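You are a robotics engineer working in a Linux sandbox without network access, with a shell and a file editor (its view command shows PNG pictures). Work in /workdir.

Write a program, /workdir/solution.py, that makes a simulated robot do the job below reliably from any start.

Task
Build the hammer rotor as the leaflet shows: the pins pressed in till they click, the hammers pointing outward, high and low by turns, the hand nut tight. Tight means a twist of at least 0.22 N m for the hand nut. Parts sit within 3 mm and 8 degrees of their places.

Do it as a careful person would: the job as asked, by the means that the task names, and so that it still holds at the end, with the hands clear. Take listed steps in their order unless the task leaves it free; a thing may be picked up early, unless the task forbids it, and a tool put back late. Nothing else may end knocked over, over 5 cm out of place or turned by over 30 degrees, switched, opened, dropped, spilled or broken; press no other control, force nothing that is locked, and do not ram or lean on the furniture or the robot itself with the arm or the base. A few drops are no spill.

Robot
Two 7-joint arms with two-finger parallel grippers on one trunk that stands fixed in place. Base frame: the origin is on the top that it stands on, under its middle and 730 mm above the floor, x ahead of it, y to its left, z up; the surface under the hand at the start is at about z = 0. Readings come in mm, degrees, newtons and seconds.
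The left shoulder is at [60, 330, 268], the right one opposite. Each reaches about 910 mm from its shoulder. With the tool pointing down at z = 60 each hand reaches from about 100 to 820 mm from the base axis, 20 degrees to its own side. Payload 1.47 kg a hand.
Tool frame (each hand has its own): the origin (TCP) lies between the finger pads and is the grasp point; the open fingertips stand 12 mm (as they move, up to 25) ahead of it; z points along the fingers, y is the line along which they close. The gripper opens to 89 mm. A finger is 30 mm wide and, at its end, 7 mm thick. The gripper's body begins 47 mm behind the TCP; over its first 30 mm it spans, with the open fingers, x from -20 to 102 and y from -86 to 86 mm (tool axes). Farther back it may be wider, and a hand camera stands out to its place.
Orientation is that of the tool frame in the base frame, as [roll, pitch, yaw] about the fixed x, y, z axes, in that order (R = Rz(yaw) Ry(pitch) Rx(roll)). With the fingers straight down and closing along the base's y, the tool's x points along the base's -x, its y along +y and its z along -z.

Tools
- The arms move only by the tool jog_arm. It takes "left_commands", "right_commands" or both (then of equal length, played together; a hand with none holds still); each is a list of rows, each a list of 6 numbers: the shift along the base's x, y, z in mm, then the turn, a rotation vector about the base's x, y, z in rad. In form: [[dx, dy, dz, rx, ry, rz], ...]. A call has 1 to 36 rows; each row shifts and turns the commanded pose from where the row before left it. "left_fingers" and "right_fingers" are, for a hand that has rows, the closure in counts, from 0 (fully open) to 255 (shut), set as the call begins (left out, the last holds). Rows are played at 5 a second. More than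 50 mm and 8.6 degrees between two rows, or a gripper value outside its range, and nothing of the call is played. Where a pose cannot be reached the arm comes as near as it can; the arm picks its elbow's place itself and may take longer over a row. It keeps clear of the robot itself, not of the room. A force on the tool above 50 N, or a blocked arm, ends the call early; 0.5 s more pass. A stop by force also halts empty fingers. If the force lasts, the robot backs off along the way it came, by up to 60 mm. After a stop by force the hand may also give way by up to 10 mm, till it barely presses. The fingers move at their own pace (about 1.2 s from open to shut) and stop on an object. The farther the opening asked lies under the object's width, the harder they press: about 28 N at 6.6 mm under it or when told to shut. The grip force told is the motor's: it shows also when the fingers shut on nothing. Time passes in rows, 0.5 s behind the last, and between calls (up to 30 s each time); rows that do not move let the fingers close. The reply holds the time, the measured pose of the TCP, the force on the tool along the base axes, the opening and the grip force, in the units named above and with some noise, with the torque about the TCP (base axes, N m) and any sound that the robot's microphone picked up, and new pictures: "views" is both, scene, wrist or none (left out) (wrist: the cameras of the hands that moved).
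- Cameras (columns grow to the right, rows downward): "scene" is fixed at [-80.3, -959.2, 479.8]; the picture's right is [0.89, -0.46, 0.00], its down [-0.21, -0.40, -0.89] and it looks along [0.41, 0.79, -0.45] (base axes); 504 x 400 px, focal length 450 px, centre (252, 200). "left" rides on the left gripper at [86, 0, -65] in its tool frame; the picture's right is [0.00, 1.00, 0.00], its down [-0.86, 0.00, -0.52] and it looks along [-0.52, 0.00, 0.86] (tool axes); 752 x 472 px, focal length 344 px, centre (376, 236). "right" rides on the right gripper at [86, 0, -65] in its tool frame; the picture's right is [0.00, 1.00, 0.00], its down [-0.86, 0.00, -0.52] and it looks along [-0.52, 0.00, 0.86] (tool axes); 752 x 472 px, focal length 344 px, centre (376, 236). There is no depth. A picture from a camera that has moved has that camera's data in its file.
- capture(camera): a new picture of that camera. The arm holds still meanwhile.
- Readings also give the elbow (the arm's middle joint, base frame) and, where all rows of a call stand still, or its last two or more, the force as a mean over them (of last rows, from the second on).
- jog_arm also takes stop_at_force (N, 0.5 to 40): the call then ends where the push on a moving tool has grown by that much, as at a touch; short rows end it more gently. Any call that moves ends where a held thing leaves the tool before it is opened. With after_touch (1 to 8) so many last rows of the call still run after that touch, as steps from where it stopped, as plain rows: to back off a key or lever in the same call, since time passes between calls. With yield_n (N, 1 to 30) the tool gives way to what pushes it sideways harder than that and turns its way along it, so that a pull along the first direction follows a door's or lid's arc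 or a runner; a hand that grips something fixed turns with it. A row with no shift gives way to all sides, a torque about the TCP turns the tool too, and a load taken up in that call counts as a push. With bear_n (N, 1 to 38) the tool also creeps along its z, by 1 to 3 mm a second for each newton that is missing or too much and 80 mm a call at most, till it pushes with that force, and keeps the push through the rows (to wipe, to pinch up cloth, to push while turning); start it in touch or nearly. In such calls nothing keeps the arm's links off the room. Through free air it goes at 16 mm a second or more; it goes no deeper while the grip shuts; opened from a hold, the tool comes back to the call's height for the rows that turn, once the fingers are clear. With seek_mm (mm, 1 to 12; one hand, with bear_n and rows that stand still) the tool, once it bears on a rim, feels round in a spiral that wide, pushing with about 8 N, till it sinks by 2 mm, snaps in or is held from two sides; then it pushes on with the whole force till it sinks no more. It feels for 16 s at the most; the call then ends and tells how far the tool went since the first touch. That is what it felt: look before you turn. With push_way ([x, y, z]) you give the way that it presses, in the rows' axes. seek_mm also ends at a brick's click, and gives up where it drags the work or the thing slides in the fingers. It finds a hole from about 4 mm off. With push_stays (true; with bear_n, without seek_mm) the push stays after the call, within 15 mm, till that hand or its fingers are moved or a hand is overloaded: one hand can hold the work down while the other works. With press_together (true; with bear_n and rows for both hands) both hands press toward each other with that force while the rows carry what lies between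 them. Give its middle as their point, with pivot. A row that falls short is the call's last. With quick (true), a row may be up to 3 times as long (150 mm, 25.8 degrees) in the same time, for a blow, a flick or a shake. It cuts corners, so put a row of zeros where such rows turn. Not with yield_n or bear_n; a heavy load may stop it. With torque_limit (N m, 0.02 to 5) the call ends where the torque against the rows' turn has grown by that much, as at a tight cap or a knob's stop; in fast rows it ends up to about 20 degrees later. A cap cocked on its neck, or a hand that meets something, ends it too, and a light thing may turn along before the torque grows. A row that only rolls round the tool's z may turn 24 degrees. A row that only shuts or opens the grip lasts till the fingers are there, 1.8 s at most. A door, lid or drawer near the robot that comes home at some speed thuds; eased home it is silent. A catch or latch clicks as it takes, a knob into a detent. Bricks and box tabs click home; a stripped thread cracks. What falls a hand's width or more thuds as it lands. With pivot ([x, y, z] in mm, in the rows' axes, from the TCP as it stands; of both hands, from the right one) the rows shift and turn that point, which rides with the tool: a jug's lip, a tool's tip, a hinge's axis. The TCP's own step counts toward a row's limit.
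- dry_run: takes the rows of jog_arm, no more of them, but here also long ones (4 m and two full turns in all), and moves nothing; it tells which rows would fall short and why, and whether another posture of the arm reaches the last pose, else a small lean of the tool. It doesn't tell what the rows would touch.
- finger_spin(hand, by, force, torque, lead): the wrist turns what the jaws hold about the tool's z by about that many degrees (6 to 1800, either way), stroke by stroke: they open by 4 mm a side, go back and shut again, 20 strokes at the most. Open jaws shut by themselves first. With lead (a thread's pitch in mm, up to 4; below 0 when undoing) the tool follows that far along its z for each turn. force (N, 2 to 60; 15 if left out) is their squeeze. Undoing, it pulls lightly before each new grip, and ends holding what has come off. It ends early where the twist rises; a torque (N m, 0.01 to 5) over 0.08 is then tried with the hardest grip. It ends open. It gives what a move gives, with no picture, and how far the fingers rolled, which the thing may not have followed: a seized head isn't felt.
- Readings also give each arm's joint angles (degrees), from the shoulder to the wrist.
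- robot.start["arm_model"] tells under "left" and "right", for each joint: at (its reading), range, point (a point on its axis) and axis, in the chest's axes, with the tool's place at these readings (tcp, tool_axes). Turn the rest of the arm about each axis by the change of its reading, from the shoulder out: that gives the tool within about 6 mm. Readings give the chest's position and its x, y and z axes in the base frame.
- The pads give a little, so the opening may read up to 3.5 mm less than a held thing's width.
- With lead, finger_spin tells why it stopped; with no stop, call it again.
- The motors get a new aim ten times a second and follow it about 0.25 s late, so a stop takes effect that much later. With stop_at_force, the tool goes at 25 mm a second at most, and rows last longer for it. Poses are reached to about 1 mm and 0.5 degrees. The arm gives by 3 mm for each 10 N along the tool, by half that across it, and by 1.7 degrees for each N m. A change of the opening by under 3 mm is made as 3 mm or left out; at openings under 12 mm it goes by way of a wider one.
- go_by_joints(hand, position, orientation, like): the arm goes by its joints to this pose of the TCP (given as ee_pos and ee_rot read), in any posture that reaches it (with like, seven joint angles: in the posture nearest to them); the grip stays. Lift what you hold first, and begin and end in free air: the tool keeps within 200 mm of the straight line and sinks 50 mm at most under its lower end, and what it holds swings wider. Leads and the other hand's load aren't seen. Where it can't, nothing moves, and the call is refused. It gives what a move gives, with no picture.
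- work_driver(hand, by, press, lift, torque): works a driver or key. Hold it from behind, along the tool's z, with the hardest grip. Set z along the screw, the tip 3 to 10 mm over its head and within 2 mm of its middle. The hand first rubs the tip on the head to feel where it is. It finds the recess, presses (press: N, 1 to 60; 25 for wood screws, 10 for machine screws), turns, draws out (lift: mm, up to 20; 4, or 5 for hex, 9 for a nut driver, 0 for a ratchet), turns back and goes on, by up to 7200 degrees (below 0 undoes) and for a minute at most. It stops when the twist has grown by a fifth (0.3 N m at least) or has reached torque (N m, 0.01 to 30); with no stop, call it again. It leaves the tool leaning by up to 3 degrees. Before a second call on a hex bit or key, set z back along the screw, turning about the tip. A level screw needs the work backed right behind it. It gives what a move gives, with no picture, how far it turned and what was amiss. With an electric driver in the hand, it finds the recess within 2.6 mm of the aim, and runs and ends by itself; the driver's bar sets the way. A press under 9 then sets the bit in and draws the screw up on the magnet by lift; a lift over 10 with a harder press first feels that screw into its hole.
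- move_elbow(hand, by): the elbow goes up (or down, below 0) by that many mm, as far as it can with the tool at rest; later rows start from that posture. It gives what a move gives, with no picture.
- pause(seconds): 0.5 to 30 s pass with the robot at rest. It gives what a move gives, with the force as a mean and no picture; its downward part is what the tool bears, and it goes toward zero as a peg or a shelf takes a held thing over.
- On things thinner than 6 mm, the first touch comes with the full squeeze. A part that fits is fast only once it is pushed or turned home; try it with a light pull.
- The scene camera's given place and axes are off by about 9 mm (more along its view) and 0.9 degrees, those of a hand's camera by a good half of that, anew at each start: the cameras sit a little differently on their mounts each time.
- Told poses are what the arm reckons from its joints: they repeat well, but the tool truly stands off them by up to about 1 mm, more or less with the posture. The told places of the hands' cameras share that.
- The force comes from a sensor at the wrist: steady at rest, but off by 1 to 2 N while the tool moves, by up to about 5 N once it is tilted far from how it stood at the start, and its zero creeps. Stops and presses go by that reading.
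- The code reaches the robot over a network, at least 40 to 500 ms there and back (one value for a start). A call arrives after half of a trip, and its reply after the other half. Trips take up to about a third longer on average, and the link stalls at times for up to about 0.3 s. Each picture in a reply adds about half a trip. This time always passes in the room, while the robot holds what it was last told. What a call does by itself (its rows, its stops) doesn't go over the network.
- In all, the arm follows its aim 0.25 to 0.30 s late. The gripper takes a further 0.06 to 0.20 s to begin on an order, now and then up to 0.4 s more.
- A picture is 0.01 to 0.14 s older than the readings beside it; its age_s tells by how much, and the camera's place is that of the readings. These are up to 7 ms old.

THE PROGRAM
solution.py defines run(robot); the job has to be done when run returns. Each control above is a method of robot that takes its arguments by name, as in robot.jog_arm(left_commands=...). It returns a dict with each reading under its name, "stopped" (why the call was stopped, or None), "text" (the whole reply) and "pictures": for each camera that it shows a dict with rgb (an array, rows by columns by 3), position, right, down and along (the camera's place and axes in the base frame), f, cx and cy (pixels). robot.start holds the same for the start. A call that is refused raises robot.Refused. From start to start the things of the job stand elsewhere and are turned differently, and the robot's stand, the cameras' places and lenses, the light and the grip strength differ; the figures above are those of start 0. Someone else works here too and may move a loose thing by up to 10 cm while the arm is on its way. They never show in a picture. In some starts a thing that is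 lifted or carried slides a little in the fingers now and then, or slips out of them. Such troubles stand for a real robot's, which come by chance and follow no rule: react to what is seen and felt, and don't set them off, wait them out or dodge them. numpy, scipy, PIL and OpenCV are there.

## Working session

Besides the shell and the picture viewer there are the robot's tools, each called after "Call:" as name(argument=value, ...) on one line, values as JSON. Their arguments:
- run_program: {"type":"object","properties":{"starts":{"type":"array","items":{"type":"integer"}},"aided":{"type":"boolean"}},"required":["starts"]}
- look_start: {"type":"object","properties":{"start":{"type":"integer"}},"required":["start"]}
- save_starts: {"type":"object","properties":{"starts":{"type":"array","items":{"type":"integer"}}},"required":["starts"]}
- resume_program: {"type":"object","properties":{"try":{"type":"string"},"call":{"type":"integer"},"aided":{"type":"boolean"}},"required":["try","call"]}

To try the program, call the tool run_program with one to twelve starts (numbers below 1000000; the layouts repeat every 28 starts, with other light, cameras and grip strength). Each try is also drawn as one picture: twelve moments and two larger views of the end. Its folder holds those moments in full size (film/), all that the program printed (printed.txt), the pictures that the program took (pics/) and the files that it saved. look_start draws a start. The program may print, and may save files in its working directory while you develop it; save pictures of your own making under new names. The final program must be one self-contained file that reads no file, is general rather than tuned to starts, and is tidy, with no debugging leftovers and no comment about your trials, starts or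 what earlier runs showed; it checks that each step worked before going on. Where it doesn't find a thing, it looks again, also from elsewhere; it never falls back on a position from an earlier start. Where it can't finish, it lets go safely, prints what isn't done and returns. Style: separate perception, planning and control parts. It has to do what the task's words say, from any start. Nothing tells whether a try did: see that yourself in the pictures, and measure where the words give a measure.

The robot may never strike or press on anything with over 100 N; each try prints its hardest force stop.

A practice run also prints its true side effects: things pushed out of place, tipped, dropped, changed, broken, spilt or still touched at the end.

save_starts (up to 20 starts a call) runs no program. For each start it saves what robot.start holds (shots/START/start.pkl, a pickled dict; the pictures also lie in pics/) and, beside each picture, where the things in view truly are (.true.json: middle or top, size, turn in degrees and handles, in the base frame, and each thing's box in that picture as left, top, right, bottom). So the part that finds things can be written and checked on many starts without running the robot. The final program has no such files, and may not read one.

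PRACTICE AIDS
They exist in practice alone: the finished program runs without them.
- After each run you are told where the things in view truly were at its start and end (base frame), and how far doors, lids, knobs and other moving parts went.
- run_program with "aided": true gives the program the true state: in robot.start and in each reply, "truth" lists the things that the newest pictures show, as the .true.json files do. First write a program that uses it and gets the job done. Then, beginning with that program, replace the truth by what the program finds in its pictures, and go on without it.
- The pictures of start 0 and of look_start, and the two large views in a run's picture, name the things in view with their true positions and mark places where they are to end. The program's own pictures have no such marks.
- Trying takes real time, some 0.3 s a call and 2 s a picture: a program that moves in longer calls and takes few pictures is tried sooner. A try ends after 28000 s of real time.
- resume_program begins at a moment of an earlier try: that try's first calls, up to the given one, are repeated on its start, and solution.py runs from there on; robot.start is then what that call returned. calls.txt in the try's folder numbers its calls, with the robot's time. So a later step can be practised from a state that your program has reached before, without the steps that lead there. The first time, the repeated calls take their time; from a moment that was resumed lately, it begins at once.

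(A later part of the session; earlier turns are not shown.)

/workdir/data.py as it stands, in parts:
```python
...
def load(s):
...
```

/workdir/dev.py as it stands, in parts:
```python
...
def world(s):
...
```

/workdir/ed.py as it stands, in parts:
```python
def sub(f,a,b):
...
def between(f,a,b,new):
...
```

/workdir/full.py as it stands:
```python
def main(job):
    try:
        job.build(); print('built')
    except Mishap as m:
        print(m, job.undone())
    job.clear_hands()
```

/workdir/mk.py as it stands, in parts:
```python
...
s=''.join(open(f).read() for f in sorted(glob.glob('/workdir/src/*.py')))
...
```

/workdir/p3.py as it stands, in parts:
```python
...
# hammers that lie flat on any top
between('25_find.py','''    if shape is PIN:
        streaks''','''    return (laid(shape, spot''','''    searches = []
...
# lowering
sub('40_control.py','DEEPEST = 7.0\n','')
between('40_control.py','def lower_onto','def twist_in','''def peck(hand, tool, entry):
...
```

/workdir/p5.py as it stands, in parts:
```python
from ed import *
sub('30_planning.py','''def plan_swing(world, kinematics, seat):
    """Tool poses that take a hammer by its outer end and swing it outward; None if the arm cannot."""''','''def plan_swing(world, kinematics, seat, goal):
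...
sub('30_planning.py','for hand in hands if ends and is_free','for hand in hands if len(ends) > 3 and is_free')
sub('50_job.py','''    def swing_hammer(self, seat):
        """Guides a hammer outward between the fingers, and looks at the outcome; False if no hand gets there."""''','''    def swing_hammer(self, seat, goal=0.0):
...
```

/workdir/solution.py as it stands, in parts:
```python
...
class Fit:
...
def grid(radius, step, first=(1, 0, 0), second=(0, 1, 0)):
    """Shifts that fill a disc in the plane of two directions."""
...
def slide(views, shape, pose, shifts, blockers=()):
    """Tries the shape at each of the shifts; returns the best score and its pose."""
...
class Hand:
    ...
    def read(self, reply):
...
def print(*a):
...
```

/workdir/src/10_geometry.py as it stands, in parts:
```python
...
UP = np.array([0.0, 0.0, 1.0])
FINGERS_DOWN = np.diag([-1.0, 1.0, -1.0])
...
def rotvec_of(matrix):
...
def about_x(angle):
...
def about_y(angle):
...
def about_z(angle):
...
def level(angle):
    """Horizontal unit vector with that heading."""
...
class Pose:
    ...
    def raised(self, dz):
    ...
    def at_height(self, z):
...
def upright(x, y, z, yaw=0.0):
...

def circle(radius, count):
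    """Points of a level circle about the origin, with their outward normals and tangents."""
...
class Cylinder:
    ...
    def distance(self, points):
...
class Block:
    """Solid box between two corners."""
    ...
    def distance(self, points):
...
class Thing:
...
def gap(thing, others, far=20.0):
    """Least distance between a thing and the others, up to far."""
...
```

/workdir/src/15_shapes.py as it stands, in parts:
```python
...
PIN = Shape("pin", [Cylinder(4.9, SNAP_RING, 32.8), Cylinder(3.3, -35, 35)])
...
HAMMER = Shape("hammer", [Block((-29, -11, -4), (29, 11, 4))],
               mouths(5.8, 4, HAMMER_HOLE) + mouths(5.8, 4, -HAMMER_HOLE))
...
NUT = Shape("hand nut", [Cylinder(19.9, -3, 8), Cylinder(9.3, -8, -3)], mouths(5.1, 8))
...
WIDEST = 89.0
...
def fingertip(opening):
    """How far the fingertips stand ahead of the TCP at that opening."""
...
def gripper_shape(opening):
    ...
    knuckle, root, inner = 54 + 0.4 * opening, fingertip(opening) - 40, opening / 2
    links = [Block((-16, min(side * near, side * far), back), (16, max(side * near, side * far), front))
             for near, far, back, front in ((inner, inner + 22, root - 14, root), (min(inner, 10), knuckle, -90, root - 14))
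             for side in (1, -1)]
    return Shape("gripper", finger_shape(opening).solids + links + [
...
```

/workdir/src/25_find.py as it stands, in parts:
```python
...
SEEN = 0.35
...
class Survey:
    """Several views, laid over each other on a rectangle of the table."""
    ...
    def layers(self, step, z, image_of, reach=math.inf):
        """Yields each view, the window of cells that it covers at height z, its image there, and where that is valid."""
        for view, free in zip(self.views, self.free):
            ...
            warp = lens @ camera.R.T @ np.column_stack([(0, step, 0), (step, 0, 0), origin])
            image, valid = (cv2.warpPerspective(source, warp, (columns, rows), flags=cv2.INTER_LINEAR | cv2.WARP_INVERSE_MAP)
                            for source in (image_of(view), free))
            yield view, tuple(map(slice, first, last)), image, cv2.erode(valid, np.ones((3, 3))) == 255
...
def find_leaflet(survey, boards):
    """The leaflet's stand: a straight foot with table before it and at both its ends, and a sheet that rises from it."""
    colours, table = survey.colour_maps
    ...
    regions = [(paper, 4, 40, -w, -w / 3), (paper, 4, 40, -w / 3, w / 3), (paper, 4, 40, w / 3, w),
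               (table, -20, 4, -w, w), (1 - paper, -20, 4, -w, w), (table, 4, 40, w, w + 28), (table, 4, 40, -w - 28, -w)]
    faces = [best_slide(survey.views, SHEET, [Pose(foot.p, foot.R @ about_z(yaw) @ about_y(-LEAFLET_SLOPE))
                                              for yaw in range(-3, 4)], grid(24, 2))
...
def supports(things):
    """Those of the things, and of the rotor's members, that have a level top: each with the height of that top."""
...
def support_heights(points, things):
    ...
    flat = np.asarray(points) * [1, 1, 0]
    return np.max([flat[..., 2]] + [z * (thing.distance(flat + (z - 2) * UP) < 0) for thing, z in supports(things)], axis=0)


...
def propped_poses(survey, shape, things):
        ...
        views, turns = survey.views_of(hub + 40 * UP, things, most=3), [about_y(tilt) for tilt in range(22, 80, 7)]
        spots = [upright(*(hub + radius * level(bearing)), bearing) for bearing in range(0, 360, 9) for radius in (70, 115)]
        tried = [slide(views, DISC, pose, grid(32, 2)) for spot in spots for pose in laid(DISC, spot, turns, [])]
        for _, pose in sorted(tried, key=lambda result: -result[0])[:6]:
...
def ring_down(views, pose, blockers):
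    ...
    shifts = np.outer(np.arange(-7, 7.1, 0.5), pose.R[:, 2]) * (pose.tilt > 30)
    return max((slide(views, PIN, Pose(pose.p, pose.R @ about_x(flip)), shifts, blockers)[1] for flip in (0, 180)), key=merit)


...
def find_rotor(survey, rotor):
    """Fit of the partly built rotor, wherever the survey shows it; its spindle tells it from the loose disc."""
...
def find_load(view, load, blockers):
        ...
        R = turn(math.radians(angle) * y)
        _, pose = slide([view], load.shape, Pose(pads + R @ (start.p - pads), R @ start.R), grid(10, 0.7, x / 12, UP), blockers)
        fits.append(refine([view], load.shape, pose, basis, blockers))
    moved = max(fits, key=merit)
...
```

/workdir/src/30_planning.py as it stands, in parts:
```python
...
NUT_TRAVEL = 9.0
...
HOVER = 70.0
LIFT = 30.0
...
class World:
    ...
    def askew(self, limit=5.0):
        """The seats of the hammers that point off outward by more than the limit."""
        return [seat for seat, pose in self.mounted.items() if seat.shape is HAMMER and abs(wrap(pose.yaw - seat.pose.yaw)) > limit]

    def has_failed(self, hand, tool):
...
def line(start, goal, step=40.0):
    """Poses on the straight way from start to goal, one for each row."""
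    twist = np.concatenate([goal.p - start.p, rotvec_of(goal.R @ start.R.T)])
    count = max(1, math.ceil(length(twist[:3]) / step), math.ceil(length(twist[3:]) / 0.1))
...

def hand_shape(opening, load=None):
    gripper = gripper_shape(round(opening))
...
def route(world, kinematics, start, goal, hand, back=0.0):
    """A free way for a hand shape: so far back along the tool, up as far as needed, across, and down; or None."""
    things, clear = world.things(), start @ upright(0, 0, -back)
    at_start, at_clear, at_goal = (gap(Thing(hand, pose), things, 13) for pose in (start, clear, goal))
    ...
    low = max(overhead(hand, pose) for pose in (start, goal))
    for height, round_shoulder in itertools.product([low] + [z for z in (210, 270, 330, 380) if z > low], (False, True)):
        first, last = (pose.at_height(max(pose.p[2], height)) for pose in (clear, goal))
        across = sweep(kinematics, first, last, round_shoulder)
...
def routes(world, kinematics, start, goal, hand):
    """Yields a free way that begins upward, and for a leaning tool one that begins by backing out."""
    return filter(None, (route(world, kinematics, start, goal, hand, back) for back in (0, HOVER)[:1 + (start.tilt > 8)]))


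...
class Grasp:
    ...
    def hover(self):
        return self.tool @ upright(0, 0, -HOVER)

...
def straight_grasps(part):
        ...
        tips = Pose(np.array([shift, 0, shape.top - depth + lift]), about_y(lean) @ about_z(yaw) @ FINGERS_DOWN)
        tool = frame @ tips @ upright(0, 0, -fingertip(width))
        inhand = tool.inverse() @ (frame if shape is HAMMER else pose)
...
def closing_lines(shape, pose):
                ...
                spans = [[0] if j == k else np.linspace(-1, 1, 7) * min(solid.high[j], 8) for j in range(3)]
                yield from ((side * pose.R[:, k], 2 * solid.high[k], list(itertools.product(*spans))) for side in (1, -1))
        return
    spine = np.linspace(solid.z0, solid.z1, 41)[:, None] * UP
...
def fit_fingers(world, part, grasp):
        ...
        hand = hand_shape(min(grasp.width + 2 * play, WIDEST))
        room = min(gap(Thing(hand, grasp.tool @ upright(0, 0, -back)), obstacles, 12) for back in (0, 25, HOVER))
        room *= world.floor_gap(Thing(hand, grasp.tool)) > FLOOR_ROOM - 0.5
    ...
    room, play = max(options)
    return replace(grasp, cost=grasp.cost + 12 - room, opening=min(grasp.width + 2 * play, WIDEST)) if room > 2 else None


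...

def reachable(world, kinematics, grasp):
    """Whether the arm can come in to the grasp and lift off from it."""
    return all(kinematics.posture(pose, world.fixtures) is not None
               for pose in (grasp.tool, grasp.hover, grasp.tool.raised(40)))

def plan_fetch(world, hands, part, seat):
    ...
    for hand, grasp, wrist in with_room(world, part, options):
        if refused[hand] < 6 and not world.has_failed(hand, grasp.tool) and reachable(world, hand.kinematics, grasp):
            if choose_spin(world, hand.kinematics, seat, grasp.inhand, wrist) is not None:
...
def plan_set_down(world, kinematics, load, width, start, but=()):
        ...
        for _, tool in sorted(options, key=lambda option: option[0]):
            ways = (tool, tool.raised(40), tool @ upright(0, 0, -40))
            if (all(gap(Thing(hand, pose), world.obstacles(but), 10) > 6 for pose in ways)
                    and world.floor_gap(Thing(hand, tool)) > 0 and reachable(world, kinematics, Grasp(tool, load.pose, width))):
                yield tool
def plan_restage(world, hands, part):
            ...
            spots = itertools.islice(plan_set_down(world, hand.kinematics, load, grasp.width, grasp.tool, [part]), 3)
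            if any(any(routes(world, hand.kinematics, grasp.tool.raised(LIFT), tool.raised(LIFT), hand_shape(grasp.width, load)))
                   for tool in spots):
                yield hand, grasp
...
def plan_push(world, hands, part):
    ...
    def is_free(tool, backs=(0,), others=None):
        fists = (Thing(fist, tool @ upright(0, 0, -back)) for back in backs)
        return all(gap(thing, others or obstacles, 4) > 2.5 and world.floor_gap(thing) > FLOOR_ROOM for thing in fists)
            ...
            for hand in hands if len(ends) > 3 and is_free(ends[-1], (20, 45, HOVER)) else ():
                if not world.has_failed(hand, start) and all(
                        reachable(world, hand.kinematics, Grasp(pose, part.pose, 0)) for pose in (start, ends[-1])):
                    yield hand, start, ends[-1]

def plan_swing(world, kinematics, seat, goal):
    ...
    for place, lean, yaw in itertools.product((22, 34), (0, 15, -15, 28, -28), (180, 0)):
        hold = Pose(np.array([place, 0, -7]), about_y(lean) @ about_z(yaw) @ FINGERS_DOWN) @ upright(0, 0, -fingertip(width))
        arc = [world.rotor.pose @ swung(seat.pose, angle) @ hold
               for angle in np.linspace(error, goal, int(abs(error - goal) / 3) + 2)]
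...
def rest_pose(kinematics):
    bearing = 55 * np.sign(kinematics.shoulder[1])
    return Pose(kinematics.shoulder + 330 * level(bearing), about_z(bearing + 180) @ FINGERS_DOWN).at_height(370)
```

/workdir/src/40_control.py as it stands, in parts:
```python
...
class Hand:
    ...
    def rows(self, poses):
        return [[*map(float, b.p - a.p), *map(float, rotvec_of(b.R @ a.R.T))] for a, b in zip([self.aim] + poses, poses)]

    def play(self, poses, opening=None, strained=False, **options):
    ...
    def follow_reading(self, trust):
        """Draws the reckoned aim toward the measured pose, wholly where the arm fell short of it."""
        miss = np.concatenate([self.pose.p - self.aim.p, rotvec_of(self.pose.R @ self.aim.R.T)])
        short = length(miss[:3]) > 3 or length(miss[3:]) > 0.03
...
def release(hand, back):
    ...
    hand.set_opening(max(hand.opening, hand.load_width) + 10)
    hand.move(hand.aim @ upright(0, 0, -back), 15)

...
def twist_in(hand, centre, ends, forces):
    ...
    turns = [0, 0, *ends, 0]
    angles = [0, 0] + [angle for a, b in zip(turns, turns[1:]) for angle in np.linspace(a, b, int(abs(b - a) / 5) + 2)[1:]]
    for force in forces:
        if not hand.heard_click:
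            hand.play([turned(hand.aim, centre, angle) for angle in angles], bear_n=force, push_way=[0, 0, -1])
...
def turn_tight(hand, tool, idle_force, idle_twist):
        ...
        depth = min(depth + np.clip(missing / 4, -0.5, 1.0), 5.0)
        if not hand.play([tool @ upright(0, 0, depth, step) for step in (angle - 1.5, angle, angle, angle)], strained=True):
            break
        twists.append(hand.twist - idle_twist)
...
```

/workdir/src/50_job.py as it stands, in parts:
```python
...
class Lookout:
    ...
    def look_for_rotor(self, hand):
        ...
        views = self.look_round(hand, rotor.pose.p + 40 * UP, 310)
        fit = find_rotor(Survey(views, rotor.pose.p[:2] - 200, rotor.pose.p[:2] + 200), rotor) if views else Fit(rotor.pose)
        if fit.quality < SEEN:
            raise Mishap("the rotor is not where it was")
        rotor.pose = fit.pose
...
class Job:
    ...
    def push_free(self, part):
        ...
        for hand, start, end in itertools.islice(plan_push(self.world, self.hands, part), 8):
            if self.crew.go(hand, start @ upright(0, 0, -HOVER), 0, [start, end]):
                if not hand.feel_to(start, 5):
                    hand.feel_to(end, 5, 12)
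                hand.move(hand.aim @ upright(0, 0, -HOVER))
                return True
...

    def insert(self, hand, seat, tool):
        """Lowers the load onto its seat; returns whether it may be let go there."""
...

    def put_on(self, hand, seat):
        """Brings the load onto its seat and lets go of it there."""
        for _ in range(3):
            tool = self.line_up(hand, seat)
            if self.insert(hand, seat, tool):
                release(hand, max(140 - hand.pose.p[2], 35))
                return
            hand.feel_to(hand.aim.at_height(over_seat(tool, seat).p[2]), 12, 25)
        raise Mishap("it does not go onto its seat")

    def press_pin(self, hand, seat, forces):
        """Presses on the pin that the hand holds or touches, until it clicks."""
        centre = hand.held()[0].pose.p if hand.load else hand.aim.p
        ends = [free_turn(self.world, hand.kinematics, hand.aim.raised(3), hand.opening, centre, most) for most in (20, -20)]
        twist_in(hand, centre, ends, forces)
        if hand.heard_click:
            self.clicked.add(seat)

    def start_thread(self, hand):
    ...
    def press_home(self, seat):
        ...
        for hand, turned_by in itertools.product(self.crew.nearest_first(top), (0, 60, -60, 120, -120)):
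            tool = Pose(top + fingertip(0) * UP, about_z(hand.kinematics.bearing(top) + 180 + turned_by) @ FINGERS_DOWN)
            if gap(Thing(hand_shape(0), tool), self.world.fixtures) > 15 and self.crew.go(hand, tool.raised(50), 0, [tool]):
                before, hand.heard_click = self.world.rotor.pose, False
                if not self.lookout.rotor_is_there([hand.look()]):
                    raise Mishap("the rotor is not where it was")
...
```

```bash
cd /workdir && cat > p6.py <<'EOF'
from ed import *
between('50_job.py','''    def insert(self''','''    def press_pin''','''    def put_on(self, hand, seat):
        """Lowers the load onto its seat and lets go of it there."""
        rest, enough = {NUT: (NUT_TRAVEL, 1.6), PIN: (4, 4)}.get(seat.shape, (0, 6))
        for _ in range(3):
            tool = self.line_up(hand, seat)
            hand.heard_click = False
            if lower_onto(hand, tool.raised(rest), entry_height(seat) - rest, enough) or not hand.load:
                break
            hand.feel_to(hand.aim.at_height(over_seat(tool, seat).p[2]), 12, 25)
        else:
            raise Mishap("it does not go onto its seat")
        if hand.load and seat.shape is PIN:
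            self.press_pin(hand, seat, (9, 12, 15))
        if hand.load and seat.shape is NUT:
            self.start_thread(hand)
        release(hand, max(140 - hand.pose.p[2], 35))

''')
sub('15_shapes.py','''    links = [Block((-16, min(side * near, side * far), back), (16, max(side * near, side * far), front))
             for near, far, back, front in ((inner, inner + 22, root - 14, root), (min(inner, 10), knuckle, -90, root - 14))
             for side in (1, -1)]''','''    spans = ((inner, inner + 22, root - 14, root), (min(inner, 10), knuckle, -90, root - 14))
    links = [Block((-16, min(side * near, side * far), back), (16, max(side * near, side * far), front))
             for near, far, back, front in spans for side in (1, -1)]''')
sub('25_find.py','"""Yields each view, the window of cells that it covers at height z, its image there, and where that is valid."""','"""Yields each view, the window of cells that it covers at height z, its image there and its valid cells."""')
sub('25_find.py','''            image, valid = (cv2.warpPerspective(source, warp, (columns, rows), flags=cv2.INTER_LINEAR | cv2.WARP_INVERSE_MAP)
''','''            flags = cv2.INTER_LINEAR | cv2.WARP_INVERSE_MAP
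            image, valid = (cv2.warpPerspective(source, warp, (columns, rows), flags=flags)
''')
sub('25_find.py','''"""The leaflet's stand: a straight foot with table before it and at both its ends, and a sheet that rises from it."""''','''"""The leaflet's stand: a straight foot with table before it and at both ends, and a sheet rising from it."""''')
sub('25_find.py','''(1 - paper, -20, 4, -w, w), (table, 4, 40, w, w + 28), (table''','''(1 - paper, -20, 4, -w, w),
               (table, 4, 40, w, w + 28), (table''')
sub('25_find.py','''    return np.max([flat[..., 2]] + [z * (thing.distance(flat + (z - 2) * UP) < 0) for thing, z in supports(things)], axis=0)
''','''    heights = [z * (thing.distance(flat + (z - 2) * UP) < 0) for thing, z in supports(things)]
    return np.max([flat[..., 2]] + heights, axis=0)
''')
sub('25_find.py','''level(bearing)), bearing) for bearing in range(0, 360, 9)''','''level(bearing)), bearing)
                 for bearing in range(0, 360, 9)''')
sub('25_find.py','''    return max((slide(views, PIN, Pose(pose.p, pose.R @ about_x(flip)), shifts, blockers)[1] for flip in (0, 180)), key=merit)
''','''    ends = (slide(views, PIN, Pose(pose.p, pose.R @ about_x(flip)), shifts, blockers)[1] for flip in (0, 180))
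    return max(ends, key=merit)
''')
sub('25_find.py','''        _, pose = slide([view], load.shape, Pose(pads + R @ (start.p - pads), R @ start.R), grid(10, 0.7, x / 12, UP), blockers)
''','''        pivoted = Pose(pads + R @ (start.p - pads), R @ start.R)
        _, pose = slide([view], load.shape, pivoted, grid(10, 0.7, x / 12, UP), blockers)
''')
sub('30_planning.py','''self.mounted.items() if seat.shape is HAMMER and abs(''','''self.mounted.items()
                if seat.shape is HAMMER and abs(''')
sub('30_planning.py','''    for height, round_shoulder in itertools.product([low] + [z for z in (210, 270, 330, 380) if z > low], (False, True)):
''','''    heights = [low] + [z for z in (210, 270, 330, 380) if z > low]
    for height, round_shoulder in itertools.product(heights, (False, True)):
''')
sub('30_planning.py','''    return filter(None, (route(world, kinematics, start, goal, hand, back) for back in (0, HOVER)[:1 + (start.tilt > 8)]))
''','''    backs = (0, HOVER) if start.tilt > 8 else (0,)
    return filter(None, (route(world, kinematics, start, goal, hand, back) for back in backs))
''')
sub('30_planning.py','''                yield from ((side * pose.R[:, k], 2 * solid.high[k], list(itertools.product(*spans))) for side in (1, -1))
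''','''                contacts = list(itertools.product(*spans))
                yield from ((side * pose.R[:, k], 2 * solid.high[k], contacts) for side in (1, -1))
''')
sub('30_planning.py','''    return replace(grasp, cost=grasp.cost + 12 - room, opening=min(grasp.width + 2 * play, WIDEST)) if room > 2 else None
''','''    if room <= 2:
        return None
    return replace(grasp, cost=grasp.cost + 12 - room, opening=min(grasp.width + 2 * play, WIDEST))
''')
sub('30_planning.py','''tool)) > 0 and reachable(world, kinematics, Grasp(tool, load.pose, width))):''','''tool)) > 0 and reachable(world, kinematics, tool)):''')
sub('30_planning.py','''def reachable(world, kinematics, grasp):
    """Whether the arm can come in to the grasp and lift off from it."""
    return all(kinematics.posture(pose, world.fixtures) is not None
               for pose in (grasp.tool, grasp.hover, grasp.tool.raised(40)))''','''def reachable(world, kinematics, tool):
    """Whether the arm can come in to a tool pose and lift off from it."""
    return all(kinematics.posture(pose, world.fixtures) is not None for pose in (tool, drawn_back(tool), tool.raised(40)))''')
sub('30_planning.py','''    return all(kinematics.posture(pose, world.fixtures) is not None for pose in (tool, drawn_back(tool), tool.raised(40)))''','''    poses = (tool, drawn_back(tool), tool.raised(40))
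    return all(kinematics.posture(pose, world.fixtures) is not None for pose in poses)''')
sub('30_planning.py','reachable(world, hand.kinematics, grasp)','reachable(world, hand.kinematics, grasp.tool)')
sub('30_planning.py','''        if refused[hand] < 6 and not world.has_failed(hand, grasp.tool) and reachable(world, hand.kinematics, grasp.tool):
''','''        if (refused[hand] < 6 and not world.has_failed(hand, grasp.tool)
                and reachable(world, hand.kinematics, grasp.tool)):
''')
sub('30_planning.py','''                if not world.has_failed(hand, start) and all(
                        reachable(world, hand.kinematics, Grasp(pose, part.pose, 0)) for pose in (start, ends[-1])):
''','''                if all(reachable(world, hand.kinematics, pose) for pose in (start, ends[-1])):
''')
sub('30_planning.py','''def hand_shape(''','''def drawn_back(tool, by=HOVER):
    return tool @ upright(0, 0, -by)


def hand_shape(''')
sub('30_planning.py','start @ upright(0, 0, -back)','drawn_back(start, back)')
sub('30_planning.py','self.tool @ upright(0, 0, -HOVER)','drawn_back(self.tool)')
sub('30_planning.py','grasp.tool @ upright(0, 0, -back)','drawn_back(grasp.tool, back)')
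sub('30_planning.py','tool @ upright(0, 0, -40)','drawn_back(tool, 40)')
sub('30_planning.py','Thing(fist, tool @ upright(0, 0, -back))','Thing(fist, drawn_back(tool, back))')
sub('30_planning.py','frame @ tips @ upright(0, 0, -fingertip(width))','drawn_back(frame @ tips, fingertip(width))')
sub('30_planning.py','''        hold = Pose(np.array([place, 0, -7]), about_y(lean) @ about_z(yaw) @ FINGERS_DOWN) @ upright(0, 0, -fingertip(width))
''','''        hold = drawn_back(Pose(np.array([place, 0, -7]), about_y(lean) @ about_z(yaw) @ FINGERS_DOWN), fingertip(width))
''')
sub('30_planning.py','''            if any(any(routes(world, hand.kinematics, grasp.tool.raised(LIFT), tool.raised(LIFT), hand_shape(grasp.width, load)))
                   for tool in spots):''','''            lifted, shape = grasp.tool.raised(LIFT), hand_shape(grasp.width, load)
            if any(any(routes(world, hand.kinematics, lifted, tool.raised(LIFT), shape)) for tool in spots):''')
sub('40_control.py','hand.aim @ upright(0, 0, -back)','drawn_back(hand.aim, back)')
sub('50_job.py','start @ upright(0, 0, -HOVER)','drawn_back(start)')
sub('50_job.py','hand.aim @ upright(0, 0, -HOVER)','drawn_back(hand.aim)')
sub('40_control.py','''        return [[*map(float, b.p - a.p), *map(float, rotvec_of(b.R @ a.R.T))] for a, b in zip([self.aim] + poses, poses)]
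''','''        return [twist_between(a, b).tolist() for a, b in zip([self.aim] + poses, poses)]
''')
sub('40_control.py','np.concatenate([self.pose.p - self.aim.p, rotvec_of(self.pose.R @ self.aim.R.T)])','twist_between(self.aim, self.pose)')
sub('30_planning.py','np.concatenate([goal.p - start.p, rotvec_of(goal.R @ start.R.T)])','twist_between(start, goal)')
sub('10_geometry.py','''def circle(''','''def twist_between(start, goal):
    """The shift and the turn that take one pose to another."""
    return np.concatenate([goal.p - start.p, rotvec_of(goal.R @ start.R.T)])


def circle(''')
sub('40_control.py','''    angles = [0, 0] + [angle for a, b in zip(turns, turns[1:]) for angle in np.linspace(a, b, int(abs(b - a) / 5) + 2)[1:]]
''','''    angles = [0, 0] + [angle for a, b in zip(turns, turns[1:])
                       for angle in np.linspace(a, b, int(abs(b - a) / 5) + 2)[1:]]
''')
sub('40_control.py','''        if not hand.play([tool @ upright(0, 0, depth, step) for step in (angle - 1.5, angle, angle, angle)], strained=True):
''','''        poses = [tool @ upright(0, 0, depth, step) for step in (angle - 1.5, angle, angle, angle)]
        if not hand.play(poses, strained=True):
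''')
sub('50_job.py','''        fit = find_rotor(Survey(views, rotor.pose.p[:2] - 200, rotor.pose.p[:2] + 200), rotor) if views else Fit(rotor.pose)
        if fit.quality < SEEN:
''','''        corners = rotor.pose.p[:2] - 200, rotor.pose.p[:2] + 200
        if not views or (fit := find_rotor(Survey(views, *corners), rotor)).quality < SEEN:
''')
sub('50_job.py','''        ends = [free_turn(self.world, hand.kinematics, hand.aim.raised(3), hand.opening, centre, most) for most in (20, -20)]
''','''        ends = [free_turn(self.world, hand.kinematics, hand.aim.raised(3), hand.opening, centre, most)
                for most in (20, -20)]
''')
sub('50_job.py','''            tool = Pose(top + fingertip(0) * UP, about_z(hand.kinematics.bearing(top) + 180 + turned_by) @ FINGERS_DOWN)
            if gap(Thing(hand_shape(0), tool), self.world.fixtures) > 15 and self.crew.go(hand, tool.raised(50), 0, [tool]):
''','''            tool = Pose(top + fingertip(0) * UP, about_z(hand.kinematics.bearing(top) + 180 + turned_by) @ FINGERS_DOWN)
            has_room = gap(Thing(hand_shape(0), tool), self.world.fixtures) > 15
            if has_room and self.crew.go(hand, tool.raised(50), 0, [tool]):
''')
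sub('30_planning.py','''@ FINGERS_DOWN).at_height(370)

''','''@ FINGERS_DOWN).at_height(370)
''')
EOF
python3 p6.py; awk 'length>120 {print FILENAME": "FNR": "$0}' src/*.py; python3 mk.py final; python3 -m pyflakes solution.py 2>&1 | head; python3 t36.py; grep -n -B3 -A1 "^# =====" solution.py | grep -v "^--" | cut -c1-60 | head -70
```

```text
python3.13: No module named pyflakes
hammer 2 35 [True, True, False, False]
hammer 4 35 [True, True, True, True]
hammer 1 12.924177189320353 [True, True, True, True]
long  [420, -59, 17] T43 Rr0 0s
hammer 3 35 [True, True, True, True]
14-import numpy as np
15-from scipy.spatial.transform import Rotation
16-
17:# =======================================================
18-# Geometry: frames, solids and the shapes of the things
19:# =======================================================
20-
397-        Block((68, -17, -95), (110, 17, -52)), Block((29
398-
399-
400:# ======================================================
401-# Perception: cameras, fitting shapes to the edges in pi
402:# ======================================================
403-
1161-    return replace(fit, pose=rotor.pose.inverse() @ fit
1162-
1163-
1164:# =====================================================
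1165-# Planning: what stands where, the order of work, reach
1166:# =====================================================
1167-
1790-    return Pose(kinematics.shoulder + 330 * level(beari
1791-
1792-
1793:# =====================================================
1794-# Control: moving the hands, and the skills that work b
1795:# =====================================================
1796-
2089-
2090-
2091-
2092:# =====================================================
2093-# The job: looking round, and building the rotor step b
2094:# =====================================================
2095-
```

```bash
cd /workdir && cat > lint.py <<'EOF'
import ast,builtins,collections,re
src=open('/workdir/solution.py').read(); t=ast.parse(src)
defs=set(dir(builtins)); uses=collections.Counter(); top=set()
for n in ast.walk(t):
    if isinstance(n,(ast.FunctionDef,ast.ClassDef)): defs.add(n.name); top.add(n.name)
    elif isinstance(n,ast.Name): (uses.update([n.id]) if isinstance(n.ctx,ast.Load) else (defs.add(n.id),top.add(n.id)))
    elif isinstance(n,ast.arg): defs.add(n.arg)
    elif isinstance(n,ast.alias): defs.add((n.asname or n.name).split('.')[0]); top.add((n.asname or n.name))
    elif isinstance(n,ast.ExceptHandler) and n.name: defs.add(n.name)
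    elif isinstance(n,ast.Attribute): (uses.update([n.attr]) if isinstance(n.ctx,ast.Load) else top.add(n.attr))
names={n.id for n in ast.walk(t) if isinstance(n,ast.Name) and isinstance(n.ctx,ast.Load)}
print('undefined',names-defs); print('unused',sorted(x for x in top if not uses[x] and not x.startswith('_')))
import symtable
def walk(s):
    for y in s.get_symbols():
        if s.get_type()!='module' and y.is_global() and y.is_referenced() and y.get_name() not in G: print('not global',s.get_name(),y.get_name())
    for c in s.get_children(): walk(c)
S=symtable.symtable(src,'s','exec'); G={y.get_name() for y in S.get_symbols() if y.is_assigned() or y.is_imported() or y.is_namespace()}|set(dir(builtins)); walk(S)
print('long',[i+1 for i,l in enumerate(src.split('\n')) if len(l)>120], 'blank3', len(re.findall(r'\n\n\n\n',src)), 'lines',src.count('\n'))
EOF
sed -i '1{/^$/d}' src/50_job.py; python3 mk.py final; python3 lint.py; cp -r src src_bak6; python3 mk.py full.py
```

```text
undefined set()
unused []
long [] blank3 0 lines 2496
```

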